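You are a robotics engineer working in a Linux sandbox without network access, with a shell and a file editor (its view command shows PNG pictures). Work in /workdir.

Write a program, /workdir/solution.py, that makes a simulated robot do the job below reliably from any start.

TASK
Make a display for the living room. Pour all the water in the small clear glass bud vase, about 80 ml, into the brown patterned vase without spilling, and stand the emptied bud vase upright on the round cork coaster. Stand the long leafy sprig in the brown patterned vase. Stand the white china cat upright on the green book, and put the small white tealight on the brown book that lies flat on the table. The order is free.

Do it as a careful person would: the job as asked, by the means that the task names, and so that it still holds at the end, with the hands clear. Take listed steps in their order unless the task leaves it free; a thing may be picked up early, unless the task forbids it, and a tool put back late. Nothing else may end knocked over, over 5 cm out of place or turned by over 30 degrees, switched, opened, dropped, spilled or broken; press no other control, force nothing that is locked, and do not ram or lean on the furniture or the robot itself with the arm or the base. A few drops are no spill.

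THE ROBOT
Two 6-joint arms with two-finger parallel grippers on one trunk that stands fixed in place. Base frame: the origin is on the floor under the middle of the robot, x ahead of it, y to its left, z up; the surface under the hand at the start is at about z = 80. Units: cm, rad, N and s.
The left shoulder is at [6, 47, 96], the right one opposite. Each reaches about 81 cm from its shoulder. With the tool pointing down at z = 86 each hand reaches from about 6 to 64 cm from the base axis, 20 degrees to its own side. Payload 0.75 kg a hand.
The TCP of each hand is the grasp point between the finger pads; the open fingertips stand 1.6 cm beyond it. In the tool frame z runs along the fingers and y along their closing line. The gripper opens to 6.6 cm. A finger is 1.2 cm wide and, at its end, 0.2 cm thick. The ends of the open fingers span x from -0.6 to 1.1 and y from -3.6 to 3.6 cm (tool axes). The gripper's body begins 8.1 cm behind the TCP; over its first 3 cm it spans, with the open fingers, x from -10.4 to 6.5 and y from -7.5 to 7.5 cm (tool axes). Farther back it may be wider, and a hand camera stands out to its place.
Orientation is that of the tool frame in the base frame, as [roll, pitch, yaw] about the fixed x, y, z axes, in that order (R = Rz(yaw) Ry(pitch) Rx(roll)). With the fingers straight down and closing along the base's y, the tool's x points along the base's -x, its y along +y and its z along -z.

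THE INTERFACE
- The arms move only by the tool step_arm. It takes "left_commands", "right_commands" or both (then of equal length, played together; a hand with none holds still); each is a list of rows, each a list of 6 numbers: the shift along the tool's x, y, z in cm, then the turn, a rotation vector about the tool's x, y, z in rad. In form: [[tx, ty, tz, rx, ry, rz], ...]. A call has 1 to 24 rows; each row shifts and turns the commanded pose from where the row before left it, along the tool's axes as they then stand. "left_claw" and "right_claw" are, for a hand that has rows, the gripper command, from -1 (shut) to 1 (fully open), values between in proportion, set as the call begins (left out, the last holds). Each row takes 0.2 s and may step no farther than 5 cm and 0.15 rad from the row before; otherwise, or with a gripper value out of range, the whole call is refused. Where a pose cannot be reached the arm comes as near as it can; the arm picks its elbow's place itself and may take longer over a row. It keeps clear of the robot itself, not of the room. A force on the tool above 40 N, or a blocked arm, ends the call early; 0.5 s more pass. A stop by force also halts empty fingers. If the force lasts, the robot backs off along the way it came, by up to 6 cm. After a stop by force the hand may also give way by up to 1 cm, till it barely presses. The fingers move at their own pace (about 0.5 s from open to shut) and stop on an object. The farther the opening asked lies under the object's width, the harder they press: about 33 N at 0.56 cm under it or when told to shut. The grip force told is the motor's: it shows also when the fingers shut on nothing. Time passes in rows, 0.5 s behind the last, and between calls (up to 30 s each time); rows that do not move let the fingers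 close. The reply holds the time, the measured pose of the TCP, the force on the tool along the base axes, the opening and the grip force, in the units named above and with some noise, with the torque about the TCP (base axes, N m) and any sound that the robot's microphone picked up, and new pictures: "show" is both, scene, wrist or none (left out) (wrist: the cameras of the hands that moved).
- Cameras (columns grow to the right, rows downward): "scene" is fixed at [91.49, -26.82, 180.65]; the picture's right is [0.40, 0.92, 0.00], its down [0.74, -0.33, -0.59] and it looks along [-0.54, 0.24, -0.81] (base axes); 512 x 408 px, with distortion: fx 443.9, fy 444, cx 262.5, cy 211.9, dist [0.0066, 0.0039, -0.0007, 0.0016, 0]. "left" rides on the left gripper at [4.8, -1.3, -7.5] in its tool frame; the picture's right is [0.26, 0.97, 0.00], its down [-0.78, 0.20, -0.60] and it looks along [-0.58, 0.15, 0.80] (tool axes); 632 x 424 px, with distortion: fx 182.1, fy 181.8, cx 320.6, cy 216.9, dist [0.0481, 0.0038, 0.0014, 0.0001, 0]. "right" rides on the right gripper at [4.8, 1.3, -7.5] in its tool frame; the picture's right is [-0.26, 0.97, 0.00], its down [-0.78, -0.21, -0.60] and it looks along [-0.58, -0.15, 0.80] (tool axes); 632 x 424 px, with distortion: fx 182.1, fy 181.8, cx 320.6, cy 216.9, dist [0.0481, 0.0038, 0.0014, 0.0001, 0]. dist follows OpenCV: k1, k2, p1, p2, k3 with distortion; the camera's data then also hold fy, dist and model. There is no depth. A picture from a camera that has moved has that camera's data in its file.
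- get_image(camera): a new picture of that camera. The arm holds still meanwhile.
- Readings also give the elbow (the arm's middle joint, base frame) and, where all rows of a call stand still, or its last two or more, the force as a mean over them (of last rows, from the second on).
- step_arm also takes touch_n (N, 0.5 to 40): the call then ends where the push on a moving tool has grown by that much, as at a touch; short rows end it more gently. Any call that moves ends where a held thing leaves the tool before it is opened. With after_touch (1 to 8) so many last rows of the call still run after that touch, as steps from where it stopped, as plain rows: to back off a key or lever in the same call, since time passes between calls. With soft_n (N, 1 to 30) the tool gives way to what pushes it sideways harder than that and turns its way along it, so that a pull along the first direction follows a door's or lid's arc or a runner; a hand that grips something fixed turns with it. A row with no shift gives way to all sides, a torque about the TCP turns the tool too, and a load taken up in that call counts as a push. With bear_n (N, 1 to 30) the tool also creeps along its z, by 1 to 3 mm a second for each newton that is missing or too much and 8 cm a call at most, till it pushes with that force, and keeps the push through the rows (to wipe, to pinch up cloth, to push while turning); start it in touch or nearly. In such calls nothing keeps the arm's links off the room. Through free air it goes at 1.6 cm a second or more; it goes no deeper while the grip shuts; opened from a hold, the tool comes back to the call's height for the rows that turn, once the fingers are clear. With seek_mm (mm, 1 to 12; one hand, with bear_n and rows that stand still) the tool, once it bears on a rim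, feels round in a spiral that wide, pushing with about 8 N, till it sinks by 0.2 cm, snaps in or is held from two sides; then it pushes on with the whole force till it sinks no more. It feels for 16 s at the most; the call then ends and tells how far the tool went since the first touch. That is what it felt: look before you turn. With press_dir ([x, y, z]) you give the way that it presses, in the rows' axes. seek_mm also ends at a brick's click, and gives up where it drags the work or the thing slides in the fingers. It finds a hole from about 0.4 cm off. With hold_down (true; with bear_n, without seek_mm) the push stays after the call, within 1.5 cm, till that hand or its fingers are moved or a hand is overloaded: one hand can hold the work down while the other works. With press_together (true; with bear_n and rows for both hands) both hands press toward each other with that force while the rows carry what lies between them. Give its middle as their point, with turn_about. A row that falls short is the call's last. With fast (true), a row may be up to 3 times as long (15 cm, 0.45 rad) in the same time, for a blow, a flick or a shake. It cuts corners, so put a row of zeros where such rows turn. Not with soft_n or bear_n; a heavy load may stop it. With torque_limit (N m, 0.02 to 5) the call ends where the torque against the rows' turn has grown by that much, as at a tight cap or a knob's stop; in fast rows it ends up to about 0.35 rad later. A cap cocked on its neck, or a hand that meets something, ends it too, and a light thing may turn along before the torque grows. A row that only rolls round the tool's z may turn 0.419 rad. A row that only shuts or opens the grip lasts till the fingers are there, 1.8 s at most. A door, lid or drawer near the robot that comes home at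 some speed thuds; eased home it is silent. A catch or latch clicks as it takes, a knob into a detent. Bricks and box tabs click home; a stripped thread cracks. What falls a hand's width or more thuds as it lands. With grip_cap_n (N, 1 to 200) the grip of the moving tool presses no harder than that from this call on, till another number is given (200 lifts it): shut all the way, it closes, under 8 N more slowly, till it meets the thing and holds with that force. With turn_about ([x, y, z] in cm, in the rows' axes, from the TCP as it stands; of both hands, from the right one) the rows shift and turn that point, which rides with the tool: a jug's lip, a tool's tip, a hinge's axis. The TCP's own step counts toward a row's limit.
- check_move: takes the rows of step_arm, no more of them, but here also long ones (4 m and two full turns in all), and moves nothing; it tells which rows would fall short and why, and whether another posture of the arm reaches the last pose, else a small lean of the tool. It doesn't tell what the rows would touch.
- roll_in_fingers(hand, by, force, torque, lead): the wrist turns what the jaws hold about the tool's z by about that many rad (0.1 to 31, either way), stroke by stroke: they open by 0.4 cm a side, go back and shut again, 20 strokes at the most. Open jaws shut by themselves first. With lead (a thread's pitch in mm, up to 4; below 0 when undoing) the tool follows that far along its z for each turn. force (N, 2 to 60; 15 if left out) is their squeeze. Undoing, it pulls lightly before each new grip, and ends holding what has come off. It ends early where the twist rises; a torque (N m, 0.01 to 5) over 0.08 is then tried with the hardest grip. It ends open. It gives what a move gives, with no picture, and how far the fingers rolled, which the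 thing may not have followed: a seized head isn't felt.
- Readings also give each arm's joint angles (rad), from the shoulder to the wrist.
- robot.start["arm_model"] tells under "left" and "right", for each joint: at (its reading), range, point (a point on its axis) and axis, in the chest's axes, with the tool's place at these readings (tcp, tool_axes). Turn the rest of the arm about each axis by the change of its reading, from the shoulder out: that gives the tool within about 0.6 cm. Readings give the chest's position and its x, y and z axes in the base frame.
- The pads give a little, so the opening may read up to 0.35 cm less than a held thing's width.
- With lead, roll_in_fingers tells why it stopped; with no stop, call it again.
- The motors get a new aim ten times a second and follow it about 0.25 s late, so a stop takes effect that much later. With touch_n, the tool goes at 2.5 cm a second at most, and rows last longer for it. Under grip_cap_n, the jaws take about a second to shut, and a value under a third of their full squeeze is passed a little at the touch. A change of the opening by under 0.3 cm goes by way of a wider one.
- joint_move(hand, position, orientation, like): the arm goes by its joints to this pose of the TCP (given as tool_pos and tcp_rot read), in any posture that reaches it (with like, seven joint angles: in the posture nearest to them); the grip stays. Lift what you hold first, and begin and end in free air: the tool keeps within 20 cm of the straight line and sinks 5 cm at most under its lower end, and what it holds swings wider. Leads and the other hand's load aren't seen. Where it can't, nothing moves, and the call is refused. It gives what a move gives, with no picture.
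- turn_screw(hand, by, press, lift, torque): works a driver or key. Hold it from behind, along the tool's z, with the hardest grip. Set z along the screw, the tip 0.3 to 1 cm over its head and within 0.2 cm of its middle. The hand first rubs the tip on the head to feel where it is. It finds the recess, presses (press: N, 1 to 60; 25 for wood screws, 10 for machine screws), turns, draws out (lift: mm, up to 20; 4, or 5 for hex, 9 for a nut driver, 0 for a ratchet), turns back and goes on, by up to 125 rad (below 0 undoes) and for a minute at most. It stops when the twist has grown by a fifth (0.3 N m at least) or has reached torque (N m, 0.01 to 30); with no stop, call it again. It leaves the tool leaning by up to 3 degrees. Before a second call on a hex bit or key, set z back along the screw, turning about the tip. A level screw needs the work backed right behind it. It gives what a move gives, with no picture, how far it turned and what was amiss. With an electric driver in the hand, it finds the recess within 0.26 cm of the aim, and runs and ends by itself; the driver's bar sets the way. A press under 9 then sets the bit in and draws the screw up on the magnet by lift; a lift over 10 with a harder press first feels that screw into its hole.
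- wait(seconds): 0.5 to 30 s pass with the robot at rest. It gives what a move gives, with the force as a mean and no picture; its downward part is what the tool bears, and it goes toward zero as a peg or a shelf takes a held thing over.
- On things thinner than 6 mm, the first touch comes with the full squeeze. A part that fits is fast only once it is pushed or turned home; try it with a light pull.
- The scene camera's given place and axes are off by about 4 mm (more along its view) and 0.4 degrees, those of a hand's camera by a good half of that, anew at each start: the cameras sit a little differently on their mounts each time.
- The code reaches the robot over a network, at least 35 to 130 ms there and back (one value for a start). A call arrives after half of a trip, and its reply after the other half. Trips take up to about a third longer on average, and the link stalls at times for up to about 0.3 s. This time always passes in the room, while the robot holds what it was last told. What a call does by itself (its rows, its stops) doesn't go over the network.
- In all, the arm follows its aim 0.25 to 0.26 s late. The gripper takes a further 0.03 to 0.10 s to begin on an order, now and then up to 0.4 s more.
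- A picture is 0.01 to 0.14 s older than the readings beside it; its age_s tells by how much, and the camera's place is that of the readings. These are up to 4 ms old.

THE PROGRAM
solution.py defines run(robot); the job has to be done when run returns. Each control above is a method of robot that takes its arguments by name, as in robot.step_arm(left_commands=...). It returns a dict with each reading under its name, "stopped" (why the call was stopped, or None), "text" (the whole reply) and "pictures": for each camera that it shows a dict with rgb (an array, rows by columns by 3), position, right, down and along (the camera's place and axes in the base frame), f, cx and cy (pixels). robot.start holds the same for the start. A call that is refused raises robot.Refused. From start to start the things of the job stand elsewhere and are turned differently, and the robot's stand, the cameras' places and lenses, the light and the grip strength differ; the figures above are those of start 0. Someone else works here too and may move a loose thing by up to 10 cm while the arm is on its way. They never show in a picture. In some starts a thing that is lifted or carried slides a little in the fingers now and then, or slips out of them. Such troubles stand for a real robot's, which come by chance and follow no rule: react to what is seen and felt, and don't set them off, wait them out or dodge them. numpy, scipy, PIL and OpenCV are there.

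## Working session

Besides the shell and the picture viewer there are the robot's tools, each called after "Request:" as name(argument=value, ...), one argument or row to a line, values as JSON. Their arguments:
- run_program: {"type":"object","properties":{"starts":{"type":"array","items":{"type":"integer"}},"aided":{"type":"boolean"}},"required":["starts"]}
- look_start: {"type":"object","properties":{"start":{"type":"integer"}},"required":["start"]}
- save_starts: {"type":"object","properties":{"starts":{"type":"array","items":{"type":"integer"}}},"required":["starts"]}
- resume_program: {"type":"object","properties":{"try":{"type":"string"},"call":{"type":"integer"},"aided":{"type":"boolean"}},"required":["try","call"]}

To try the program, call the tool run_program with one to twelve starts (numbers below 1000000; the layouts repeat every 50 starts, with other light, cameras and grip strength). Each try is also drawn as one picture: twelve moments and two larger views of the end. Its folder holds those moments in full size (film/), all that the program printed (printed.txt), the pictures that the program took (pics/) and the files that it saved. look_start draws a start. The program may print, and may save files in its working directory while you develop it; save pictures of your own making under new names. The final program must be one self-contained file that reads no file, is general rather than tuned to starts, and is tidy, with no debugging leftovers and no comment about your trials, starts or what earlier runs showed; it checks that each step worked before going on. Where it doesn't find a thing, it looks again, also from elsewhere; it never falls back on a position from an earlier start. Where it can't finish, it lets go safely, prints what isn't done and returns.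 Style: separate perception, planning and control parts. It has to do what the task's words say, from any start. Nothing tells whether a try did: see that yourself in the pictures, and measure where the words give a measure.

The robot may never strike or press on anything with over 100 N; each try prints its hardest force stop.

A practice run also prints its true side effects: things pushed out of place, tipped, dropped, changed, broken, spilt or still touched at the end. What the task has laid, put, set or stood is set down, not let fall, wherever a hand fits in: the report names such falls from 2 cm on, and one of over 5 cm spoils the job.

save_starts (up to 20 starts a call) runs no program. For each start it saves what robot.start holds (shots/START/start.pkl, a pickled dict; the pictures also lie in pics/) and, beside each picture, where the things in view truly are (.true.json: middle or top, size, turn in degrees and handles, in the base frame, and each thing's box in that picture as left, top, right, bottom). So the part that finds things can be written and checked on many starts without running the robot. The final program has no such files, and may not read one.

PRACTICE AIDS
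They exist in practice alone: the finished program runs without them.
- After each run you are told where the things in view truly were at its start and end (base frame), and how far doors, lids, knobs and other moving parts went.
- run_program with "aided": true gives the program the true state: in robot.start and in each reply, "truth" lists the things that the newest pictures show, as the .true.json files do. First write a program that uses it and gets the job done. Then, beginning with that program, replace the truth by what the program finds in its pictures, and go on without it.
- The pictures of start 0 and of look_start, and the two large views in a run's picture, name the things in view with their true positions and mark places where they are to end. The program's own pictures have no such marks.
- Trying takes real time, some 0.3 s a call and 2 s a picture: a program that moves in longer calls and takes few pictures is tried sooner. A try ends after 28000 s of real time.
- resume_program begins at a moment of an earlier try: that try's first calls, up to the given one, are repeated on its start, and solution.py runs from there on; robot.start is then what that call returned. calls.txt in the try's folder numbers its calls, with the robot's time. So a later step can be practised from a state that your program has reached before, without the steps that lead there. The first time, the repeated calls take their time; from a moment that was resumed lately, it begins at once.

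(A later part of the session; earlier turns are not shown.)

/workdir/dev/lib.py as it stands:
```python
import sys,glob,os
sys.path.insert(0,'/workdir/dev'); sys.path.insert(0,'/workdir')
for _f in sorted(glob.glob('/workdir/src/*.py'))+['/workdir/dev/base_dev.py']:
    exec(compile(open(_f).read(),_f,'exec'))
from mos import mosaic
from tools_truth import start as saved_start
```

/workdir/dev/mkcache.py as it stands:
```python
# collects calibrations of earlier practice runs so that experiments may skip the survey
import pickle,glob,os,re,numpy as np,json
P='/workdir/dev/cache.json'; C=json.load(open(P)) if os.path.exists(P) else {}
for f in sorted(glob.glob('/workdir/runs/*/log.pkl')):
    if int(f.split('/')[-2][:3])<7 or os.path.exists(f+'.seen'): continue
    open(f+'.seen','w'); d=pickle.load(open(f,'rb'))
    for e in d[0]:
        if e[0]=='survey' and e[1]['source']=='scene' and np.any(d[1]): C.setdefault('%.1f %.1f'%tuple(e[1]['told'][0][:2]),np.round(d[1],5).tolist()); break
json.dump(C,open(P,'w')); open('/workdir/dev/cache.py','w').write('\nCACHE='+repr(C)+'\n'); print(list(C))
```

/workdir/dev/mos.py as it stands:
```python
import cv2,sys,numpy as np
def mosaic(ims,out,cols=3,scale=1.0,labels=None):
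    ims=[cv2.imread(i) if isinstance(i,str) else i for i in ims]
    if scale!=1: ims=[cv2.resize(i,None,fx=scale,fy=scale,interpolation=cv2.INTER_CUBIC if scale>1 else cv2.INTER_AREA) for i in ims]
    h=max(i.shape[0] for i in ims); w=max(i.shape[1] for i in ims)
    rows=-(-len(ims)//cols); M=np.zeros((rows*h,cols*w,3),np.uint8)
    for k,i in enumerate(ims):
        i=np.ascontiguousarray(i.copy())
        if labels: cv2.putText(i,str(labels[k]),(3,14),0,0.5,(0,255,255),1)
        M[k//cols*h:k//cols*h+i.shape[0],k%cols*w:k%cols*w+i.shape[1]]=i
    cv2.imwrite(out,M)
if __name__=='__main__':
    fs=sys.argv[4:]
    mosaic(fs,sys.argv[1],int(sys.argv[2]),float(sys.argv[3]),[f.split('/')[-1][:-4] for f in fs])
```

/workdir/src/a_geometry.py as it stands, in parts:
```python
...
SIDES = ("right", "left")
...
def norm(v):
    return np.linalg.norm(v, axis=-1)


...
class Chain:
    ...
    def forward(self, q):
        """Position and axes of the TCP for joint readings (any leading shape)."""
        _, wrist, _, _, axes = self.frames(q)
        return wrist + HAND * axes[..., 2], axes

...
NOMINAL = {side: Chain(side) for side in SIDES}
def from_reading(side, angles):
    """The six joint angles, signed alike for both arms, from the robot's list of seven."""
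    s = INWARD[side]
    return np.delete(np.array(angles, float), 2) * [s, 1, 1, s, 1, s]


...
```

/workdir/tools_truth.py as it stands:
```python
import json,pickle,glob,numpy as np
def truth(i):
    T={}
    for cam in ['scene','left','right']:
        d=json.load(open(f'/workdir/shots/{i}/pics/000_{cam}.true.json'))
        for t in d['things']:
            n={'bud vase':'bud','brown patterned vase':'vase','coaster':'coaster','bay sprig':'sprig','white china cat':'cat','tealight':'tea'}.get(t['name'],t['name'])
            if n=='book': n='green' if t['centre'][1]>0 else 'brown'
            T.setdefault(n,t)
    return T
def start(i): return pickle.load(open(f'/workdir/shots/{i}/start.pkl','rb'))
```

Request:
run_program(
  starts=[0,1,2,3,4,6,7,8,11,13,15,16],
  aided=true,
)

```text
start 0: the program ran to its end; ended at 332 s after 178 calls; force stops 0; side effects: none; picture: runs/010_start0/film.png
truly, at the start (base frame, cm): bud vase middle [50.2, -13.7, 87.5], turned -172.0 degrees; brown patterned vase middle [41.2, 0.6, 89.5], turned 103.0 degrees; coaster middle [34.8, -19.6, 80.3], turned -23.0 degrees; bay sprig middle [60.1, -1.0, 80.5], turned 0.0 degrees; white china cat middle [28.9, 18.7, 85.1], turned 89.0 degrees; book middle [33.5, 35.2, 81.2], turned -180.0 degrees; tealight middle [38.2, 15.1, 80.8], turned -89.0 degrees; book middle [33.5, -36.8, 81.2], turned -180.0 degrees
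truly, at the end (base frame, cm): bud vase middle [34.8, -20.2, 88.1], turned 100.0 degrees; brown patterned vase middle [41.2, 0.6, 89.5], turned 103.0 degrees; coaster middle [34.8, -19.6, 80.3], turned -23.0 degrees; bay sprig middle [39.4, -0.2, 98.5], turned 88.0 degrees; white china cat middle [32.7, 34.9, 87.5], turned 160.0 degrees; book middle [33.5, 35.2, 81.2], turned -178.0 degrees; tealight middle [33.1, -36.8, 83.2], turned 51.0 degrees; book middle [33.5, -36.8, 81.2], turned -180.0 degrees
truly, parts that move: water mister trigger turns from 0 (shut) to 20 (open) degrees: -0 at the start, -0 to -0 on the way, -0 at the end; third table drawer slides from 0 (shut) to 340 (open) mm: 0 at the start, 0 to 0 on the way, 0 at the end; radio tuning knob turns from 0 (shut) to 270 (open) degrees: 0 at the start, 0 to 0 on the way, 0 at the end; radio volume knob turns from 0 (shut) to 270 (open) degrees: 0 at the start, 0 to 0 on the way, 0 at the end; second table drawer slides from 0 (shut) to 340 (open) mm: 0 at the start, 0 to 0 on the way, 0 at the end

start 1: the program ran to its end; ended at 322 s after 168 calls; force stops 0; side effects: none; picture: runs/010_start1/film.png
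truly, at the start (base frame, cm): bud vase middle [48.2, -14.7, 87.5], turned 65.0 degrees; brown patterned vase middle [48.0, -2.0, 89.5], turned -90.0 degrees; coaster middle [35.0, -16.1, 80.3], turned -175.0 degrees; bay sprig middle [60.1, -6.0, 80.5], turned 0.0 degrees; white china cat middle [39.6, 13.8, 85.1], turned -63.0 degrees; book middle [33.5, 30.3, 81.2], turned -180.0 degrees; tealight middle [38.9, 5.1, 80.8], turned 168.0 degrees; book middle [33.5, -41.7, 81.2], turned -180.0 degrees
truly, at the end (base frame, cm): bud vase middle [34.2, -15.4, 88.1], turned 171.0 degrees; brown patterned vase middle [48.0, -2.0, 89.5], turned -90.0 degrees; coaster middle [35.0, -16.1, 80.3], turned -175.0 degrees; bay sprig middle [49.0, -3.5, 98.4], turned 132.0 degrees; white china cat middle [33.5, 30.5, 87.5], turned -30.0 degrees; book middle [33.5, 30.2, 81.2], turned 178.0 degrees; tealight middle [32.6, -41.7, 83.2], turned -17.0 degrees; book middle [33.5, -41.8, 81.2], turned 180.0 degrees
truly, parts that move: water mister trigger turns from 0 (shut) to 20 (open) degrees: -0 at the start, -0 to -0 on the way, -0 at the end; third table drawer slides from 0 (shut) to 340 (open) mm: 0 at the start, 0 to 0 on the way, 0 at the end; radio tuning knob turns from 0 (shut) to 270 (open) degrees: 0 at the start, 0 to 0 on the way, 0 at the end; radio volume knob turns from 0 (shut) to 270 (open) degrees: 0 at the start, 0 to 0 on the way, 0 at the end; second table drawer slides from 0 (shut) to 340 (open) mm: 0 at the start, 0 to 0 on the way, 0 at the end

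start 2: the program ran to its end; ended at 266 s after 140 calls; force stops 0; side effects: none; picture: runs/010_start2/film.png
truly, at the start (base frame, cm): bud vase middle [46.9, -32.4, 87.5], turned -106.0 degrees; brown patterned vase middle [49.3, -14.3, 89.5], turned -101.0 degrees; coaster middle [34.3, -15.3, 80.3], turned 100.0 degrees; bay sprig middle [60.1, -11.0, 80.5], turned 0.0 degrees; white china cat middle [40.6, 8.3, 85.1], turned -130.0 degrees; book middle [33.5, 25.3, 81.2], turned -180.0 degrees; tealight middle [37.2, -2.7, 80.8], turned -174.0 degrees; book middle [33.5, -46.7, 81.2], turned -180.0 degrees
truly, at the end (base frame, cm): bud vase middle [34.8, -15.4, 88.1], turned -13.0 degrees; brown patterned vase middle [49.3, -14.3, 89.5], turned -101.0 degrees; coaster middle [34.3, -15.3, 80.3], turned 100.0 degrees; bay sprig middle [60.1, -11.0, 80.5], turned 0.0 degrees; white china cat middle [34.1, 25.2, 87.5], turned -40.0 degrees; book middle [33.5, 25.2, 81.2], turned -178.0 degrees; tealight middle [33.8, -47.2, 83.2], turned 133.0 degrees; book middle [33.6, -46.8, 81.2], turned -180.0 degrees
truly, parts that move: water mister trigger turns from 0 (shut) to 20 (open) degrees: -0 at the start, -0 to -0 on the way, -0 at the end; third table drawer slides from 0 (shut) to 340 (open) mm: 0 at the start, 0 to 0 on the way, 0 at the end; radio tuning knob turns from 0 (shut) to 270 (open) degrees: 0 at the start, 0 to 0 on the way, 0 at the end; radio volume knob turns from 0 (shut) to 270 (open) degrees: 0 at the start, 0 to 0 on the way, 0 at the end; second table drawer slides from 0 (shut) to 340 (open) mm: 0 at the start, 0 to 0 on the way, 0 at the end

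start 3: the program ran to its end; ended at 316 s after 170 calls; force stops 1, the hardest at 47 N; side effects: bud vase broken; spilled 34 ml or g; spilled 50 ml, which were soaked up; bud vase was dropped, not set down; something was spilt; picture: runs/010_start3/film.png
truly, at the start (base frame, cm): bud vase middle [50.2, -24.4, 87.5], turned 139.0 degrees; brown patterned vase middle [48.4, -3.2, 89.5], turned 38.0 degrees; coaster middle [32.5, -22.0, 80.3], turned -60.0 degrees; bay sprig middle [60.1, -11.0, 80.5], turned 0.0 degrees; white china cat middle [32.0, 9.9, 85.1], turned -1.0 degrees; book middle [33.5, 25.3, 81.2], turned -180.0 degrees; tealight middle [37.1, 1.1, 80.8], turned -101.0 degrees; book middle [33.5, -46.7, 81.2], turned -180.0 degrees
truly, at the end (base frame, cm): brown patterned vase middle [48.4, -3.2, 89.5], turned 38.0 degrees; coaster middle [32.5, -22.0, 80.3], turned -60.0 degrees; bay sprig middle [60.5, -9.9, 80.5], turned -1.0 degrees; white china cat middle [33.7, 25.2, 87.5], turned -41.0 degrees; book middle [33.5, 25.2, 81.2], turned -178.0 degrees; tealight middle [33.2, -46.8, 83.2], turned 46.0 degrees; book middle [33.5, -46.8, 81.2], turned -180.0 degrees
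truly, parts that move: water mister trigger turns from 0 (shut) to 20 (open) degrees: -0 at the start, -0 to -0 on the way, -0 at the end; third table drawer slides from 0 (shut) to 340 (open) mm: 0 at the start, 0 to 0 on the way, 0 at the end; radio tuning knob turns from 0 (shut) to 270 (open) degrees: 0 at the start, 0 to 0 on the way, 0 at the end; radio volume knob turns from 0 (shut) to 270 (open) degrees: 0 at the start, 0 to 0 on the way, 0 at the end; second table drawer slides from 0 (shut) to 340 (open) mm: 0 at the start, 0 to 0 on the way, 0 at the end; right table drawer slides from 0 (shut) to 340 (open) mm: 0 at the start, 0 to 0 on the way, 0 at the end

start 4: the program ran to its end; ended at 319 s after 170 calls; force stops 0; side effects: none; picture: runs/010_start4/film.png
truly, at the start (base frame, cm): bud vase middle [48.1, -32.2, 87.5], turned -95.0 degrees; brown patterned vase middle [48.0, -4.1, 89.5], turned -178.0 degrees; coaster middle [37.0, -25.7, 80.3], turned -101.0 degrees; bay sprig middle [60.1, -11.0, 80.5], turned 0.0 degrees; white china cat middle [34.3, 7.5, 85.1], turned -101.0 degrees; book middle [33.5, 25.3, 81.2], turned -180.0 degrees; tealight middle [38.8, -4.7, 80.8], turned 142.0 degrees; book middle [33.5, -46.7, 81.2], turned -180.0 degrees
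truly, at the end (base frame, cm): bud vase middle [35.5, -25.8, 88.1], turned 27.0 degrees; brown patterned vase middle [48.0, -4.1, 89.5], turned -178.0 degrees; coaster middle [37.0, -25.6, 80.3], turned -101.0 degrees; bay sprig middle [47.5, -6.0, 98.5], turned 135.0 degrees; white china cat middle [33.2, 25.6, 87.5], turned -40.0 degrees; book middle [33.5, 25.2, 81.2], turned 178.0 degrees; tealight middle [32.1, -46.7, 83.2], turned -141.0 degrees; book middle [33.5, -46.7, 81.2], turned 180.0 degrees
truly, parts that move: water mister trigger turns from 0 (shut) to 20 (open) degrees: -0 at the start, -0 to -0 on the way, -0 at the end; third table drawer slides from 0 (shut) to 340 (open) mm: 0 at the start, 0 to 0 on the way, 0 at the end; radio tuning knob turns from 0 (shut) to 270 (open) degrees: 0 at the start, 0 to 0 on the way, 0 at the end; radio volume knob turns from 0 (shut) to 270 (open) degrees: 0 at the start, 0 to 0 on the way, 0 at the end; second table drawer slides from 0 (shut) to 340 (open) mm: 0 at the start, 0 to 0 on the way, 0 at the end

start 6: the program ran to its end; ended at 284 s after 149 calls; force stops 0; side effects: bud vase tipped; spilled 84 ml or g; bud vase was dropped, not set down; something was spilt; picture: runs/010_start6/film.png
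truly, at the start (base frame, cm): bud vase middle [55.4, -22.9, 87.5], turned -8.0 degrees; brown patterned vase middle [49.7, -3.4, 89.5], turned 116.0 degrees; coaster middle [41.3, -23.7, 80.3], turned 143.0 degrees; bay sprig middle [65.1, -6.0, 80.5], turned 0.0 degrees; white china cat middle [41.8, 15.2, 85.1], turned -138.0 degrees; book middle [38.5, 30.2, 81.2], turned -180.0 degrees; tealight middle [36.8, 5.0, 80.8], turned -106.0 degrees; book middle [38.5, -41.8, 81.2], turned -180.0 degrees
truly, at the end (base frame, cm): bud vase middle [58.1, -17.3, 82.9], turned -166.0 degrees; brown patterned vase middle [49.7, -3.4, 89.5], turned 116.0 degrees; coaster middle [41.3, -23.7, 80.3], turned 143.0 degrees; bay sprig middle [70.3, -4.7, 80.5], turned 9.0 degrees; white china cat middle [37.9, 30.4, 87.5], turned 149.0 degrees; book middle [38.5, 30.2, 81.2], turned 178.0 degrees; tealight middle [38.7, -41.6, 83.2], turned -151.0 degrees; book middle [38.5, -41.8, 81.2], turned 180.0 degrees
truly, parts that move: water mister trigger turns from 0 (shut) to 20 (open) degrees: -0 at the start, -0 to -0 on the way, -0 at the end; third table drawer slides from 0 (shut) to 340 (open) mm: 0 at the start, 0 to 0 on the way, 0 at the end; radio tuning knob turns from 0 (shut) to 270 (open) degrees: 0 at the start, 0 to 0 on the way, 0 at the end; radio volume knob turns from 0 (shut) to 270 (open) degrees: 0 at the start, 0 to 0 on the way, 0 at the end; second table drawer slides from 0 (shut) to 340 (open) mm: 0 at the start, 0 to 0 on the way, 0 at the end

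start 7: the program ran to its end; ended at 323 s after 178 calls; force stops 0; side effects: none; picture: runs/010_start7/film.png
truly, at the start (base frame, cm): bud vase middle [49.7, -19.9, 87.5], turned -136.0 degrees; brown patterned vase middle [48.0, -6.2, 89.5], turned -87.0 degrees; coaster middle [33.6, -16.8, 80.3], turned -141.0 degrees; bay sprig middle [60.1, -6.0, 80.5], turned 0.0 degrees; white china cat middle [36.0, 8.4, 85.1], turned -171.0 degrees; book middle [33.5, 30.3, 81.2], turned -180.0 degrees; tealight middle [38.7, 1.2, 80.8], turned -100.0 degrees; book middle [33.5, -41.7, 81.2], turned -180.0 degrees
truly, at the end (base frame, cm): bud vase middle [33.9, -16.9, 88.1], turned 132.0 degrees; brown patterned vase middle [48.0, -6.2, 89.5], turned -87.0 degrees; coaster middle [33.6, -16.8, 80.3], turned -141.0 degrees; bay sprig middle [47.1, -8.0, 98.5], turned 140.0 degrees; white china cat middle [33.6, 30.0, 87.5], turned 150.0 degrees; book middle [33.5, 30.2, 81.2], turned -179.0 degrees; tealight middle [33.8, -41.7, 83.2], turned -149.0 degrees; book middle [33.5, -41.7, 81.2], turned 180.0 degrees
truly, parts that move: water mister trigger turns from 0 (shut) to 20 (open) degrees: -0 at the start, -0 to -0 on the way, -0 at the end; radio tuning knob turns from 0 (shut) to 270 (open) degrees: 0 at the start, 0 to 0 on the way, 0 at the end; radio volume knob turns from 0 (shut) to 270 (open) degrees: 0 at the start, 0 to 0 on the way, 0 at the end; third table drawer slides from 0 (shut) to 340 (open) mm: 0 at the start, 0 to 0 on the way, 0 at the end; second table drawer slides from 0 (shut) to 340 (open) mm: 0 at the start, 0 to 0 on the way, 0 at the end

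start 8: the program ran to its end; ended at 334 s after 175 calls; force stops 0; side effects: none; picture: runs/010_start8/film.png
truly, at the start (base frame, cm): bud vase middle [46.9, -21.2, 87.5], turned -178.0 degrees; brown patterned vase middle [46.4, 2.6, 89.5], turned -9.0 degrees; coaster middle [32.8, -11.1, 80.3], turned 159.0 degrees; bay sprig middle [60.1, -1.0, 80.5], turned 0.0 degrees; white china cat middle [49.1, 15.9, 85.1], turned -45.0 degrees; book middle [33.5, 35.3, 81.2], turned -180.0 degrees; tealight middle [39.7, 14.9, 80.8], turned -102.0 degrees; book middle [33.5, -36.7, 81.2], turned -180.0 degrees
truly, at the end (base frame, cm): bud vase middle [33.3, -11.2, 88.1], turned -60.0 degrees; brown patterned vase middle [46.4, 2.6, 89.5], turned -8.0 degrees; coaster middle [32.8, -11.1, 80.3], turned 159.0 degrees; bay sprig middle [59.9, -0.9, 80.5], turned 1.0 degrees; white china cat middle [33.6, 35.5, 87.5], turned -30.0 degrees; book middle [33.5, 35.2, 81.2], turned 179.0 degrees; tealight middle [34.0, -37.0, 83.2], turned 19.0 degrees; book middle [33.4, -36.9, 81.2], turned -180.0 degrees
truly, parts that move: water mister trigger turns from 0 (shut) to 20 (open) degrees: -0 at the start, -0 to -0 on the way, -0 at the end; radio tuning knob turns from 0 (shut) to 270 (open) degrees: 0 at the start, 0 to 0 on the way, 0 at the end; radio volume knob turns from 0 (shut) to 270 (open) degrees: 0 at the start, 0 to 0 on the way, 0 at the end; third table drawer slides from 0 (shut) to 340 (open) mm: 0 at the start, 0 to 0 on the way, 0 at the end; second table drawer slides from 0 (shut) to 340 (open) mm: 0 at the start, 0 to 0 on the way, 0 at the end

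start 11: the program ran to its end; ended at 321 s after 171 calls; force stops 0; side effects: none; picture: runs/010_start11/film.png
truly, at the start (base frame, cm): bud vase middle [50.5, -16.2, 87.5], turned -89.0 degrees; brown patterned vase middle [48.6, -0.9, 89.5], turned 96.0 degrees; coaster middle [33.7, -17.2, 80.3], turned -82.0 degrees; bay sprig middle [60.1, -6.0, 80.5], turned 0.0 degrees; white china cat middle [50.4, 12.5, 85.1], turned 175.0 degrees; book middle [33.5, 30.2, 81.2], turned -180.0 degrees; tealight middle [39.0, -4.0, 80.8], turned 116.0 degrees; book middle [33.5, -41.8, 81.2], turned -180.0 degrees
truly, at the end (base frame, cm): bud vase middle [34.1, -16.9, 88.1], turned -180.0 degrees; brown patterned vase middle [48.6, -0.9, 89.5], turned 96.0 degrees; coaster middle [33.7, -17.2, 80.3], turned -81.0 degrees; bay sprig middle [59.7, -6.0, 80.5], turned 1.0 degrees; white china cat middle [33.3, 29.9, 87.5], turned 149.0 degrees; book middle [33.5, 30.2, 81.2], turned -178.0 degrees; tealight middle [34.3, -41.4, 83.2], turned -93.0 degrees; book middle [33.5, -41.8, 81.2], turned 180.0 degrees
truly, parts that move: water mister trigger turns from 0 (shut) to 20 (open) degrees: -0 at the start, -0 to -0 on the way, -0 at the end; third table drawer slides from 0 (shut) to 340 (open) mm: 0 at the start, 0 to 0 on the way, 0 at the end; radio tuning knob turns from 0 (shut) to 270 (open) degrees: 0 at the start, 0 to 0 on the way, 0 at the end; radio volume knob turns from 0 (shut) to 270 (open) degrees: 0 at the start, 0 to 0 on the way, 0 at the end; second table drawer slides from 0 (shut) to 340 (open) mm: 0 at the start, 0 to 0 on the way, 0 at the end

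start 13: the program ran to its end; ended at 339 s after 189 calls; force stops 0; side effects: none; picture: runs/010_start13/film.png
truly, at the start (base frame, cm): bud vase middle [51.1, -30.0, 87.5], turned -80.0 degrees; brown patterned vase middle [48.0, -2.0, 89.5], turned -90.0 degrees; coaster middle [33.6, -6.3, 80.3], turned -165.0 degrees; bay sprig middle [60.1, -6.0, 80.5], turned 0.0 degrees; white china cat middle [41.4, 10.7, 85.1], turned -128.0 degrees; book middle [33.5, 30.2, 81.2], turned -180.0 degrees; tealight middle [30.5, 8.6, 80.8], turned -178.0 degrees; book middle [33.5, -41.8, 81.2], turned -180.0 degrees
truly, at the end (base frame, cm): bud vase middle [34.1, -6.3, 88.1], turned 20.0 degrees; brown patterned vase middle [48.0, -2.0, 89.5], turned -90.0 degrees; coaster middle [33.6, -6.4, 80.3], turned -165.0 degrees; bay sprig middle [61.0, -5.8, 80.5], turned 0.0 degrees; white china cat middle [33.8, 30.4, 87.5], turned -29.0 degrees; book middle [33.5, 30.2, 81.2], turned 180.0 degrees; tealight middle [33.9, -42.2, 83.2], turned 130.0 degrees; book middle [33.5, -41.8, 81.2], turned -180.0 degrees
truly, parts that move: water mister trigger turns from 0 (shut) to 20 (open) degrees: -0 at the start, -0 to -0 on the way, -0 at the end; third table drawer slides from 0 (shut) to 340 (open) mm: 0 at the start, 0 to 0 on the way, 0 at the end; radio tuning knob turns from 0 (shut) to 270 (open) degrees: 0 at the start, 0 to 0 on the way, 0 at the end; radio volume knob turns from 0 (shut) to 270 (open) degrees: 0 at the start, 0 to 0 on the way, 0 at the end; second table drawer slides from 0 (shut) to 340 (open) mm: 0 at the start, 0 to 0 on the way, 0 at the end

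start 15: the program ran to its end; ended at 314 s after 170 calls; force stops 0; side effects: none; picture: runs/010_start15/film.png
truly, at the start (base frame, cm): bud vase middle [48.0, -16.1, 87.5], turned 156.0 degrees; brown patterned vase middle [35.5, -9.3, 89.5], turned -96.0 degrees; coaster middle [33.6, -23.3, 80.3], turned 128.0 degrees; bay sprig middle [60.1, -6.0, 80.5], turned 0.0 degrees; white china cat middle [44.8, 16.9, 85.1], turned -32.0 degrees; book middle [33.5, 30.2, 81.2], turned -180.0 degrees; tealight middle [30.6, 9.0, 80.8], turned -12.0 degrees; book middle [33.5, -41.8, 81.2], turned -180.0 degrees
truly, at the end (base frame, cm): bud vase middle [33.9, -21.9, 88.1], turned -118.0 degrees; brown patterned vase middle [35.5, -9.3, 89.5], turned -96.0 degrees; coaster middle [33.6, -23.5, 80.3], turned 128.0 degrees; bay sprig middle [60.1, -6.0, 80.5], turned 0.0 degrees; white china cat middle [33.7, 30.7, 87.5], turned -29.0 degrees; book middle [33.5, 30.2, 81.2], turned 177.0 degrees; tealight middle [33.9, -41.2, 83.2], turned -71.0 degrees; book middle [33.5, -41.8, 81.2], turned 179.0 degrees
truly, parts that move: water mister trigger turns from 0 (shut) to 20 (open) degrees: -0 at the start, -0 to -0 on the way, -0 at the end; third table drawer slides from 0 (shut) to 340 (open) mm: 0 at the start, 0 to 0 on the way, 0 at the end; radio tuning knob turns from 0 (shut) to 270 (open) degrees: 0 at the start, 0 to 0 on the way, 0 at the end; radio volume knob turns from 0 (shut) to 270 (open) degrees: 0 at the start, 0 to 0 on the way, 0 at the end; second table drawer slides from 0 (shut) to 340 (open) mm: 0 at the start, 0 to 0 on the way, 0 at the end

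start 16: the program ran to its end; ended at 324 s after 168 calls; force stops 0; side effects: none; picture: runs/010_start16/film.png
truly, at the start (base frame, cm): bud vase middle [56.7, -32.3, 87.5], turned 92.0 degrees; brown patterned vase middle [54.1, -4.6, 89.5], turned 96.0 degrees; coaster middle [44.6, -24.9, 80.3], turned 105.0 degrees; bay sprig middle [65.1, -11.0, 80.5], turned 0.0 degrees; white china cat middle [37.6, 8.2, 85.1], turned -170.0 degrees; book middle [38.5, 25.3, 81.2], turned -180.0 degrees; tealight middle [38.6, -5.4, 80.8], turned 102.0 degrees; book middle [38.5, -46.7, 81.2], turned -180.0 degrees
truly, at the end (base frame, cm): bud vase middle [44.4, -24.6, 88.1], turned 109.0 degrees; brown patterned vase middle [54.1, -4.5, 89.5], turned 96.0 degrees; coaster middle [44.6, -24.9, 80.3], turned 105.0 degrees; bay sprig middle [53.1, -6.0, 98.2], turned 117.0 degrees; white china cat middle [38.3, 25.2, 87.5], turned 150.0 degrees; book middle [38.5, 25.2, 81.2], turned 179.0 degrees; tealight middle [38.4, -46.5, 83.2], turned 50.0 degrees; book middle [38.5, -46.9, 81.2], turned 180.0 degrees
truly, parts that move: water mister trigger turns from 0 (shut) to 20 (open) degrees: -0 at the start, -0 to -0 on the way, -0 at the end; third table drawer slides from 0 (shut) to 340 (open) mm: 0 at the start, 0 to 0 on the way, 0 at the end; radio tuning knob turns from 0 (shut) to 270 (open) degrees: 0 at the start, 0 to 0 on the way, 0 at the end; radio volume knob turns from 0 (shut) to 270 (open) degrees: 0 at the start, 0 to 0 on the way, 0 at the end; second table drawer slides from 0 (shut) to 340 (open) mm: 0 at the start, 0 to 0 on the way, 0 at the end
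```

```bash
cd /workdir; python3 dev/mkcache.py >/dev/null; for r in runs/010_start{3,6}; do echo $r; grep -v '^\s*$' $r/printed.txt | cut -c1-190; done; grep -H -E "MOVED|STOP|TROUBLE|INTERR|calib F" runs/010*/printed.txt | grep -v -E "MOVED (cat|tealight|bud vase).*(82.4|80.6)\]" | cut -c1-170
```

```text
runs/010_start3
calib True
cat grasp 0.04 q [-0.94  0.4   1.42 -0.01  1.31 -0.9 ]
  shut: t 150.2 open 3.82 grip 31.9 err [-0.24 -0.2   0.09] | cat [32.0, 9.9, 85.2] tilt 0 yaw -2.0 in tool [0.84 0.47 3.74]
  lifted: t 152.4 open 3.82 grip 31.5 err [-0.23 -0.14  0.31] | cat [32.0, 9.9, 89.9] tilt 0 yaw -2.0 in tool [0.84 0.41 3.76]
  above: t 155.3 open 3.82 grip 32.1 err [-0.  -0.1  0.2] | cat [33.7, 25.2, 89.8] tilt 1 yaw -41.0 in tool [0.72 0.6  3.73]
  down: t 158.5 open 3.82 grip 32.4 err [-0.01 -0.06  0.17] | cat [33.7, 25.2, 87.6] tilt 0 yaw -41.0 in tool [0.66 0.58 3.71]
  left: t 164.8 open 6.07 grip 0.1 err [ 0.02 -0.    0.37] | cat [33.7, 25.2, 87.5] tilt 0 yaw -41.0 in tool [ 0.74  0.51 10.2 ]
  MOVED cat [33.7 25.2 84.6] [33.7 25.2 82.4]
tealight grasp 0.46 q [ 1.04  0.75  1.07 -0.13  1.19 -2.55]
  shut: t 179.6 open 3.65 grip 32.0 err [ 0.13 -0.05 -0.11] | tealight [37.3, 0.8, 80.9] tilt 0 yaw -101.0 in tool [0.33 0.25 0.84]
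  lifted: t 181.8 open 3.65 grip 32.2 err [ 0.06 -0.08 -0.15] | tealight [37.3, 0.7, 85.3] tilt 0 yaw -101.0 in tool [0.34 0.34 0.9 ]
  above: t 193.7 open 3.67 grip 31.9 err [ 0.12 -0.04 -0.14] | tealight [33.3, -47.0, 85.2] tilt 4 yaw 46.0 in tool [ 0.59 -0.38  0.84]
  down: t 197.6 open 3.65 grip 31.6 err [0.08 0.1  0.14] | tealight [33.2, -46.8, 83.3] tilt 2 yaw 46.0 in tool [ 0.67 -0.32  0.83]
  left: t 204.0 open 5.45 grip 0.1 err [ 0.1   0.11 -0.05] | tealight [33.2, -46.8, 83.2] tilt 0 yaw 46.0 in tool [-0.38 -0.35  6.85]
  MOVED tealight [ 33.3 -47.   84.2] [ 33.2 -46.8  82.4]
bud vase grasp 0.21 q [ 0.47  0.16  2.53 -0.02 -0.85 -0.01]
  shut: t 215.6 open 1.63 grip 31.2 err [ 0.01  0.25 -0.03] | bud vase [50.2, -24.4, 87.5] tilt 0 yaw 140.0 in tool [ 2.99 -0.19  0.57]
  lifted: t 217.7 open 1.63 grip 32.2 err [-0.11  0.13 -0.39] | bud vase [50.1, -24.5, 90.7] tilt 1 yaw 140.0 in tool [ 2.91 -0.2   0.61]
pour 1.2491234839259655 (1, np.float64(1.0471975511965976), np.float64(0.5527645587921142), np.float64(1.7135906219482422))
  pour0: t 221.9 open 1.63 grip 32.2 err [  4.88 -24.51   6.11] | bud vase [40.7, -31.6, 99.4] tilt 13 yaw 138.0 in tool [ 2.85 -0.19  0.52]
  pour 74: t 227.0 open 1.52 grip 32.4 err [  1.67 -31.23   5.83] | bud vase [42.8, -33.7, 105.1] tilt 68 yaw 153.0 in tool [ 2.86 -0.12  0.34]
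  pour 96: t 229.7 open 1.52 grip 32.0 err [  1.51 -31.69   6.31] | bud vase [43.4, -33.7, 108.1] tilt 88 yaw -162.0 in tool [2.84 0.04 0.33]
  pour 116: t 232.3 open 1.56 grip 31.7 err [  1.21 -32.87   6.27] | bud vase [44.4, -34.6, 110.4] tilt 108 yaw -109.0 in tool [2.94 0.06 0.31]
  pour 142: t 235.4 open 1.55 grip 32.1 err [  0.48 -35.01   6.3 ] | bud vase [46.3, -36.8, 112.8] tilt 133 yaw -91.0 in tool [3.04 0.27 0.33]
  back: t 247.0 open 1.47 grip 32.4 err [  5.25 -23.56   7.13] | bud vase [41.0, -30.9, 100.3] tilt 12 yaw 143.0 in tool [ 3.06 -0.29  0.4 ]
  above: t 252.7 open 1.38 grip 32.2 err [-6.71 -7.48  7.52] | bud vase [24.6, -29.6, 98.0] tilt 14 yaw 75.0 in tool [ 3.35 -0.32  0.55]
  down: t 258.3 open 1.38 grip 32.0 err [-8.95 -8.7   8.33] | bud vase [22.5, -30.8, 96.1] tilt 14 yaw 71.0 in tool [ 3.3  -0.23  0.62]
  left: t 265.0 open 4.99 grip 0.0 err [-7.89 -0.84  8.61] | bud vase [810.9, -1262.9, -5992.9] tilt 18 yaw 65.0 in tool [5226.   1174.22 3258.3 ]
  MOVED bud vase [ 24.6 -29.6  89.6] [  810.9 -1262.9 -6001.1]
sprig grasp 0.96 q [0.49 0.99 0.76 0.32 1.08 1.9 ]
   STOP stopped in row 22 (right hand): the force on the tool passed its limit at 47 N (the readings are from after the stop); the commanded pose is now the measured one 277.2
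INTERRUPTED []
  lost: t 277.2 open 1.5 grip 0.0 err [-15.87 -22.72  -2.92] | sprig [60.1, -11.0, 80.5] tilt 90 yaw 0.0 in tool [27.01 -1.49  6.86]
  later: t 279.9 open 1.4 grip 0.1 err [-15.86 -22.84  -2.99] | sprig [60.1, -11.0, 80.5] tilt 90 yaw 0.0 in tool [27.12 -1.62  6.76]
sprig grasp 0.96 q [0.49 0.99 0.76 0.32 1.08 1.9 ]
  shut: t 295.6 open 0.41 grip 31.7 err [0.02 0.17 0.22] | sprig [60.5, -11.0, 80.5] tilt 90 yaw -1.0 in tool [-0.4   0.09  1.08]
  lifted: t 298.3 open 0.04 grip 25.4 err [-0.04  0.12  0.1 ] | sprig [60.5, -9.9, 80.5] tilt 90 yaw -1.0 in tool [-1.89 -0.9   6.96]
insert 0.2787375924146559 (np.float64(0.2617993877991494), np.float64(0.0)) 16.624928974026673
   STOP stopped in row 1 (right hand): the held thing left the tool; the commanded pose is now the measured one 299.4
INTERRUPTED []
  lost: t 299.4 open 0.04 grip 24.8 err [  8.18  -4.59 -38.63] | sprig [60.5, -9.9, 80.5] tilt 90 yaw -1.0 in tool [-1.93 -0.9   7.07]
  later: t 302.1 open 0.04 grip 24.5 err [  8.22  -4.57 -38.56] | sprig [60.5, -9.9, 80.5] tilt 90 yaw -1.0 in tool [-1.98 -0.96  7.11]
  MOVED sprig [60.4   7.   80.25] [61.11  8.09 80.25]
runs/010_start6
calib True
cat grasp 0.08 q [-0.76  0.45  1.35  0.1   1.35 -1.5 ]
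  shut: t 153.6 open 3.87 grip 19.6 err [-0.08 -0.16  0.1 ] | cat [41.9, 15.1, 85.2] tilt 0 yaw -138.0 in tool [-0.49 -0.32  3.75]
  lifted: t 155.8 open 3.87 grip 19.3 err [-0.05 -0.12  0.29] | cat [41.9, 15.1, 89.8] tilt 0 yaw -138.0 in tool [-0.44 -0.31  3.85]
  above: t 159.4 open 3.87 grip 19.8 err [-0.1  -0.09  0.13] | cat [37.9, 30.2, 89.5] tilt 0 yaw 150.0 in tool [-0.   -0.35  3.98]
  down: t 164.1 open 3.87 grip 20.0 err [-0.02  0.06  0.32] | cat [37.9, 30.4, 87.5] tilt 0 yaw 149.0 in tool [ 0.07 -0.33  3.97]
  left: t 169.7 open 5.96 grip 0.1 err [-0.11 -0.13  0.16] | cat [37.9, 30.4, 87.5] tilt 0 yaw 149.0 in tool [ 0.16 -0.1  10.  ]
  MOVED cat [37.9 30.2 84.4] [37.9 30.4 82.4]
tealight grasp 0.26 q [ 1.05  0.82  0.94 -0.01  1.09  0.03]
  shut: t 185.1 open 3.71 grip 20.1 err [ 0.1   0.04 -0.11] | tealight [36.8, 5.0, 80.8] tilt 0 yaw -107.0 in tool [0.46 0.07 0.92]
  lifted: t 187.4 open 3.71 grip 19.9 err [ 0.13 -0.02  0.32] | tealight [36.8, 4.9, 85.7] tilt 0 yaw -107.0 in tool [0.52 0.08 0.94]
  above: t 199.6 open 3.71 grip 19.7 err [ 0.07 -0.04 -0.09] | tealight [38.7, -41.7, 85.1] tilt 0 yaw -151.0 in tool [0.31 0.17 0.97]
  down: t 202.7 open 3.71 grip 20.7 err [0.1  0.07 0.23] | tealight [38.7, -41.6, 83.2] tilt 0 yaw -151.0 in tool [0.35 0.17 0.98]
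  left: t 208.5 open 5.49 grip 0.1 err [-0.08  0.06  0.09] | tealight [38.7, -41.6, 83.2] tilt 0 yaw -151.0 in tool [1.76 0.18 6.87]
  MOVED tealight [ 38.7 -41.7  84.2] [ 38.7 -41.6  82.4]
bud vase grasp 0.21 q [ 0.47  0.27  2.34 -0.01 -0.8   0.03]
  shut: t 219.8 open 1.42 grip 19.5 err [-0.01  0.15 -0.07] | bud vase [55.3, -22.6, 87.6] tilt 2 yaw -8.0 in tool [2.82 0.18 0.66]
  lifted: t 221.8 open 1.42 grip 20.0 err [-0.14  0.12 -0.19] | bud vase [55.1, -22.7, 90.9] tilt 2 yaw -8.0 in tool [2.91 0.15 0.61]
pour 1.1886606467143652 (1, np.float64(1.0471975511965976), np.float64(0.5553168296813964), np.float64(1.7570001602172853))
  pour0: t 229.6 open 1.41 grip 20.1 err [11.85 -5.86 -5.83] | bud vase [49.4, -13.5, 87.8] tilt 25 yaw 41.0 in tool [ 2.63 -0.07 -0.33]
  pour 74: t 234.5 open 1.4 grip 20.0 err [ 11.28  -7.83 -10.27] | bud vase [53.1, -13.4, 89.6] tilt 83 yaw 96.0 in tool [ 2.52 -0.01 -0.2 ]
  pour 96: t 237.1 open 1.36 grip 20.2 err [ 11.34  -7.88 -10.4 ] | bud vase [53.3, -13.3, 92.0] tilt 104 yaw 120.0 in tool [ 3.03  0.08 -0.22]
  pour 116: t 240.0 open 1.35 grip 19.8 err [ 11.49  -8.04 -10.54] | bud vase [55.0, -13.2, 94.1] tilt 124 yaw 131.0 in tool [ 3.    0.11 -0.35]
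  pour 142: t 243.2 open 1.35 grip 20.0 err [ 11.97  -8.49 -10.91] | bud vase [58.3, -12.9, 95.8] tilt 148 yaw 136.0 in tool [ 3.08  0.07 -0.2 ]
  back: t 254.7 open 2.02 grip 19.9 err [10.54 -5.14 -6.08] | bud vase [47.2, -13.0, 87.5] tilt 37 yaw 39.0 in tool [ 2.88  0.69 -0.54]
   STOP stopped in row 10 (right hand): the arm was blocked; the commanded pose is now the measured one 257.3
INTERRUPTED []
  lost: t 257.3 open 2.56 grip 19.9 err [13.62  4.76 -4.6 ] | bud vase [52.5, -18.8, 86.7] tilt 50 yaw 84.0 in tool [2.84 1.35 0.48]
  later: t 260.1 open 2.55 grip 19.7 err [13.61  4.93 -4.73] | bud vase [52.5, -18.8, 86.7] tilt 50 yaw 84.0 in tool [2.78 1.32 0.27]
  MOVED bud vase [ 49.4 -13.5  79. ] [ 52.5 -18.8  78.5]
sprig grasp 4.52 q [0.56 1.08 0.66 0.3  0.69 1.85]
   STOP stopped in row 16 (right hand): the held thing left the tool; the commanded pose is now the measured one 270.2
INTERRUPTED []
  lost: t 270.2 open 1.95 grip 0.0 err [-0.34 -9.05 12.49] | sprig [70.3, -4.7, 80.5] tilt 90 yaw 9.0 in tool [ 0.11 -5.3  19.78]
  later: t 272.9 open 1.63 grip 0.1 err [-0.4  -9.1  12.32] | sprig [70.3, -4.7, 80.5] tilt 90 yaw 9.0 in tool [-0.01 -5.12 19.73]
  MOVED bud vase [ 52.5 -18.8  78.5] [ 58.1 -17.3  77.5]
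  MOVED sprig [65.4  12.   80.25] [67.78 13.13 80.25]
TROUBLE sprig no grasp
runs/010_start0/printed.txt:  MOVED tealight [38.2 15.1 80. ] [34.5  9.1 80. ]
runs/010_start0/printed.txt:  MOVED tealight [34.5  9.1 80. ] [33.6  7.5 80. ]
runs/010_start13/printed.txt:   STOP stopped in row 11 (left hand): the held thing left the tool; the commanded pose is now the measured one 156.4
runs/010_start13/printed.txt:INTERRUPTED []
runs/010_start13/printed.txt:  MOVED cat [41.4 10.7 80. ] [39.5 14.1 80. ]
runs/010_start2/printed.txt:TROUBLE sprig no grasp
runs/010_start3/printed.txt:  MOVED bud vase [ 24.6 -29.6  89.6] [  810.9 -1262.9 -6001.1]
runs/010_start3/printed.txt:   STOP stopped in row 22 (right hand): the force on the tool passed its limit at 47 N (the readings are from after the stop); the commanded p
runs/010_start3/printed.txt:INTERRUPTED []
runs/010_start3/printed.txt:   STOP stopped in row 1 (right hand): the held thing left the tool; the commanded pose is now the measured one 299.4
runs/010_start3/printed.txt:INTERRUPTED []
runs/010_start3/printed.txt:  MOVED sprig [60.4   7.   80.25] [61.11  8.09 80.25]
runs/010_start6/printed.txt:   STOP stopped in row 10 (right hand): the arm was blocked; the commanded pose is now the measured one 257.3
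runs/010_start6/printed.txt:INTERRUPTED []
runs/010_start6/printed.txt:  MOVED bud vase [ 49.4 -13.5  79. ] [ 52.5 -18.8  78.5]
runs/010_start6/printed.txt:   STOP stopped in row 16 (right hand): the held thing left the tool; the commanded pose is now the measured one 270.2
runs/010_start6/printed.txt:INTERRUPTED []
runs/010_start6/printed.txt:  MOVED bud vase [ 52.5 -18.8  78.5] [ 58.1 -17.3  77.5]
runs/010_start6/printed.txt:  MOVED sprig [65.4  12.   80.25] [67.78 13.13 80.25]
runs/010_start6/printed.txt:TROUBLE sprig no grasp
runs/010_start7/printed.txt:  MOVED tealight [38.7  1.2 80. ] [38.   4.8 80. ]
runs/010_start7/printed.txt:  MOVED tealight [38.   4.8 80. ] [37.5  7.5 80. ]
```

```bash
cd /workdir && cat > dev/dv.py <<'E'
from lib import *
import collections
notes=collections.Counter()
for f in sorted(glob.glob(f'/workdir/runs/{sys.argv[1]}*/log.pkl')):
    calls=pickle.load(open(f,'rb'))[2]; shown=0
    for n,(name,k,r,aims) in enumerate(calls):
        extra=[l for l in r['text'].split('\n') if not l.startswith(('t:','left_','right_','chest'))]
        for l in extra: notes[''.join(c for c in l if not c.isdigit())[:150]]+=1
        for side in SIDES:
            if side+'_commands' not in k or aims[side][0] is None: continue
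            q=from_reading(side,r[side+'_joint angles']); aim=aims[side][0]
            e=norm(NOMINAL[side].forward(q)[0]-NOMINAL[side].forward(aim)[0])
            if (e>3.5 or np.abs(q-aim).max()>0.12) and shown<2 and len(k[side+'_commands'])<24:
                shown+=1; pq=from_reading(side,calls[n-1][2][side+'_joint angles'])
                print(f.split('/')[-2],n,r['t'],side,len(k[side+'_commands']),'err %.1f'%e,'\n  from',pq,'\n  q   ',q,'\n  aim ',aim,'\n  ',extra,[a for a in r if not a.startswith(('left_','right_','chest'))])
for l,c in notes.most_common(): print(c,l)
E
python3 dev/dv.py 010 | cut -c1-600
```

```text
010_start0 57 189.2 right 1 err 3.7 
  from [ 1.25  0.88  1.05 -0.55  1.    1.31] 
  q    [ 1.25  0.87  1.06 -0.55  0.99  1.31] 
  aim  [ 1.25  0.82  1.05 -0.55  0.99  1.31] 
   ["right joints allow a turn about the tool's z of: [1.745, -4.363]"] ['stopped', 'text', 't', "right joints allow a turn about the tool's z of"]
010_start0 60 195.0 right 8 err 3.6 
  from [ 1.25  0.89  1.07 -0.56  0.97  1.32] 
  q    [ 1.25  0.82  1.03 -0.52  1.06  1.26] 
  aim  [ 1.25  0.77  1.02 -0.52  1.06  1.26] 
   ["right joints allow a turn about the tool's z of: [1.745, -4.189]"] ['stopped', 'text', 't', "right joints allow a turn about the tool's z of"]
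010_start1 55 188.4 right 8 err 3.6 
  from [ 1.09  0.92  0.96 -0.28  1.06 -2.31] 
  q    [ 1.09  0.86  0.91 -0.27  1.16 -2.33] 
  aim  [ 1.09  0.81  0.9  -0.26  1.16 -2.34] 
   ["right joints allow a turn about the tool's z of: [5.411, -0.698]"] ['stopped', 'text', 't', "right joints allow a turn about the tool's z of"]
010_start1 95 288.0 right 10 err 4.4 
  from [ 0.5   1.11  0.7   0.68  0.97 -1.5 ] 
  q    [ 0.5   1.04  0.63  0.62  1.08 -1.41] 
  aim  [ 0.5   0.98  0.62  0.63  1.08 -1.4 ] 
   ["right joints allow a turn about the tool's z of: [4.363, -1.571]"] ['stopped', 'text', 't', "right joints allow a turn about the tool's z of"]
010_start11 55 184.2 right 1 err 3.5 
  from [ 0.98  0.6   1.54 -0.24  0.67 -2.6 ] 
  q    [ 0.98  0.59  1.54 -0.23  0.65 -2.6 ] 
  aim  [ 0.97  0.54  1.52 -0.22  0.67 -2.61] 
   ["right joints allow a turn about the tool's z of: [5.585, -0.349]"] ['stopped', 'text', 't', "right joints allow a turn about the tool's z of"]
010_start11 96 282.3 right 1 err 4.6 
  from [ 0.53  1.12  0.6   0.5   0.99 -1.31] 
  q    [ 0.53  1.12  0.6   0.5   0.98 -1.31] 
  aim  [ 0.53  1.05  0.6   0.52  0.97 -1.32] 
   ["right joints allow a turn about the tool's z of: [4.363, -1.745]"] ['stopped', 'text', 't', "right joints allow a turn about the tool's z of"]
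010_start13 40 156.4 left 15 err 9.0 
  from [-0.79  0.56  1.18 -0.07  1.39  1.41] 
  q    [-0.64  0.22  1.66 -0.07  1.23  0.58] 
  aim  [-0.52 -0.03  2.01 -0.08  1.11 -0.04] 
   ["left joints allow a turn about the tool's z of: [2.443, -3.491]", 'stopped in row 11 (left hand): the held thing left the tool; the commanded pose is now the measured one'] ['stopped', 'text', 't', "left joints allow a turn about the tool's z of", 'stopped in row 11 (left hand)']
010_start13 66 207.3 right 8 err 4.0 
  from [ 1.16  0.89  0.99 -0.02  0.98  0.06] 
  q    [ 1.16  0.84  0.94 -0.02  1.08  0.06] 
  aim  [ 1.16  0.79  0.92 -0.02  1.09  0.06] 
   ["right joints allow a turn about the tool's z of: [2.967, -2.967]"] ['stopped', 'text', 't', "right joints allow a turn about the tool's z of"]
010_start15 55 182.2 right 8 err 3.8 
  from [ 1.17  0.91  0.95  0.01  1.   -0.04] 
  q    [ 1.17  0.86  0.88  0.01  1.12 -0.04] 
  aim  [ 1.17  0.8   0.88  0.01  1.11 -0.04] 
   ["right joints allow a turn about the tool's z of: [2.967, -2.967]"] ['stopped', 'text', 't', "right joints allow a turn about the tool's z of"]
010_start15 98 284.4 right 10 err 3.0 
  from [ 0.53  1.1   0.68  0.58  0.92 -1.39] 
  q    [ 0.53  1.01  0.64  0.54  1.03 -1.32] 
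  aim  [ 0.54  1.03  0.5   0.48  1.11 -1.25] 
   ["right joints allow a turn about the tool's z of: [4.363, -1.745]"] ['stopped', 'text', 't', "right joints allow a turn about the tool's z of"]
010_start16 97 295.8 right 10 err 4.3 
  from [0.43 1.11 0.65 0.51 0.88 1.77] 
  q    [0.43 1.06 0.56 0.46 1.02 1.85] 
  aim  [0.43 0.99 0.57 0.46 1.01 1.84] 
   ["right joints allow a turn about the tool's z of: [1.222, -4.887]"] ['stopped', 'text', 't', "right joints allow a turn about the tool's z of"]
010_start16 98 301.2 right 22 err 3.7 
  from [0.43 1.06 0.56 0.46 1.02 1.85] 
  q    [0.49 0.42 0.53 0.34 0.94 1.36] 
  aim  [0.49 0.36 0.55 0.34 0.92 1.35] 
   ["right joints allow a turn about the tool's z of: [1.571, -4.363]"] ['stopped', 'text', 't', "right joints allow a turn about the tool's z of"]
010_start3 54 181.8 right 8 err 3.6 
  from [ 1.03  0.82  1.13 -0.14  1.07 -2.53] 
  q    [ 1.03  0.76  1.08 -0.13  1.17 -2.54] 
  aim  [ 1.03  0.71  1.06 -0.13  1.18 -2.55] 
   ["right joints allow a turn about the tool's z of: [5.585, -0.524]"] ['stopped', 'text', 't', "right joints allow a turn about the tool's z of"]
010_start3 70 220.9 right 19 err 12.5 
  from [ 0.48  0.25  2.28 -0.02 -0.67 -0.01] 
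  q    [ 0.43 -0.36  2.44  0.67 -0.01 -0.76] 
  aim  [ 0.42 -0.62  2.45  1.46  0.42 -1.63] 
   ["right hand out of reach, approached as far as the arm can: row 11 (row 11: the arm can't take that pose from this posture; short by 0.9 cm and 0.035 rad)", "right joints allow a turn about the tool's z of: [5.061, -4.363]"] ['stopped', 'text', 't', 'right hand out of reach, approached as far as the arm can', "right joints allow a turn about the tool's z of"]
010_start4 101 292.4 right 10 err 4.1 
  from [0.5  1.02 0.81 0.34 1.02 1.94] 
  q    [0.5  0.95 0.71 0.3  1.17 2.  ] 
  aim  [0.5  0.9  0.69 0.3  1.18 2.01] 
   ["right joints allow a turn about the tool's z of: [1.047, -5.061]"] ['stopped', 'text', 't', "right joints allow a turn about the tool's z of"]
010_start4 102 297.1 right 19 err 3.6 
  from [0.5  0.95 0.71 0.3  1.17 2.  ] 
  q    [0.61 0.44 0.62 0.39 1.1  0.9 ] 
  aim  [0.62 0.39 0.61 0.39 1.09 0.9 ] 
   ["right joints allow a turn about the tool's z of: [2.094, -3.84]"] ['stopped', 'text', 't', "right joints allow a turn about the tool's z of"]
010_start6 55 181.8 right 1 err 4.1 
  from [ 1.05  0.87  0.99 -0.01  0.99  0.03] 
  q    [ 1.05  0.87  0.99 -0.01  1.    0.03] 
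  aim  [ 1.05  0.81  0.98 -0.01  0.99  0.03] 
   ["right joints allow a turn about the tool's z of: [2.967, -2.967]"] ['stopped', 'text', 't', "right joints allow a turn about the tool's z of"]
010_start6 58 187.4 right 8 err 3.7 
  from [ 1.05  0.89  1.   -0.01  0.97  0.03] 
  q    [ 1.04  0.83  0.94 -0.01  1.08  0.03] 
  aim  [ 1.05  0.77  0.93 -0.01  1.08  0.03] 
   ["right joints allow a turn about the tool's z of: [2.967, -2.967]"] ['stopped', 'text', 't', "right joints allow a turn about the tool's z of"]
010_start7 60 191.7 right 8 err 4.2 
  from [ 1.05  0.92  0.95 -0.04  0.93 -0.07] 
  q    [ 1.05  0.86  0.91 -0.04  1.03 -0.07] 
  aim  [ 1.05  0.82  0.88 -0.03  1.05 -0.07] 
   ["right joints allow a turn about the tool's z of: [3.142, -2.967]"] ['stopped', 'text', 't', "right joints allow a turn about the tool's z of"]
010_start7 102 292.1 right 10 err 4.4 
  from [ 0.45  1.17  0.66  0.88  1.02 -1.64] 
  q    [ 0.45  1.08  0.64  0.82  1.09 -1.54] 
  aim  [ 0.45  1.02  0.61  0.82  1.1  -1.52] 
   ["right joints allow a turn about the tool's z of: [4.538, -1.396]"] ['stopped', 'text', 't', "right joints allow a turn about the tool's z of"]
010_start8 57 189.7 right 8 err 4.1 
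  from [ 1.21  1.13  0.69 -0.72  0.75  1.08] 
  q    [ 1.21  1.05  0.68 -0.66  0.82  1.  ] 
  aim  [ 1.21  1.    0.67 -0.67  0.82  1.  ] 
   ["right joints allow a turn about the tool's z of: [1.92, -4.014]"] ['stopped', 'text', 't', "right joints allow a turn about the tool's z of"]
010_start8 58 195.7 right 23 err 3.9 
  from [ 1.21  1.05  0.68 -0.66  0.82  1.  ] 
  q    [ 1.06  0.49  0.64 -0.43  0.85  0.66] 
  aim  [ 1.06  0.44  0.65 -0.44  0.83  0.67] 
   ["right joints allow a turn about the tool's z of: [2.269, -3.665]"] ['stopped', 'text', 't', "right joints allow a turn about the tool's z of"]
876 right joints allow a turn about the tool's z of: [., -.]
387 left joints allow a turn about the tool's z of: [., -.]
18 stops so far: , the hardest at  N
13 stops so far: 
4 right hand out of reach, approached as far as the arm can: row  (row : the arm can't take that pose from this posture; short by . cm and . rad)
2 right hand out of reach, approached as far as the arm can: row  (row : joint  at its end ( is at the shoulder); short by . cm and . rad)
2 stopped in row  (right hand): the held thing left the tool; the commanded pose is now the measured one
1 stopped in row  (left hand): the held thing left the tool; the commanded pose is now the measured one
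1 heard: crash
1 stopped in row  (right hand): the force on the tool passed its limit at  N (the readings are from after the stop); the commanded pose is now the measu
1 heard: thud
1 stopped in row  (right hand): the arm was blocked; the commanded pose is now the measured one
```

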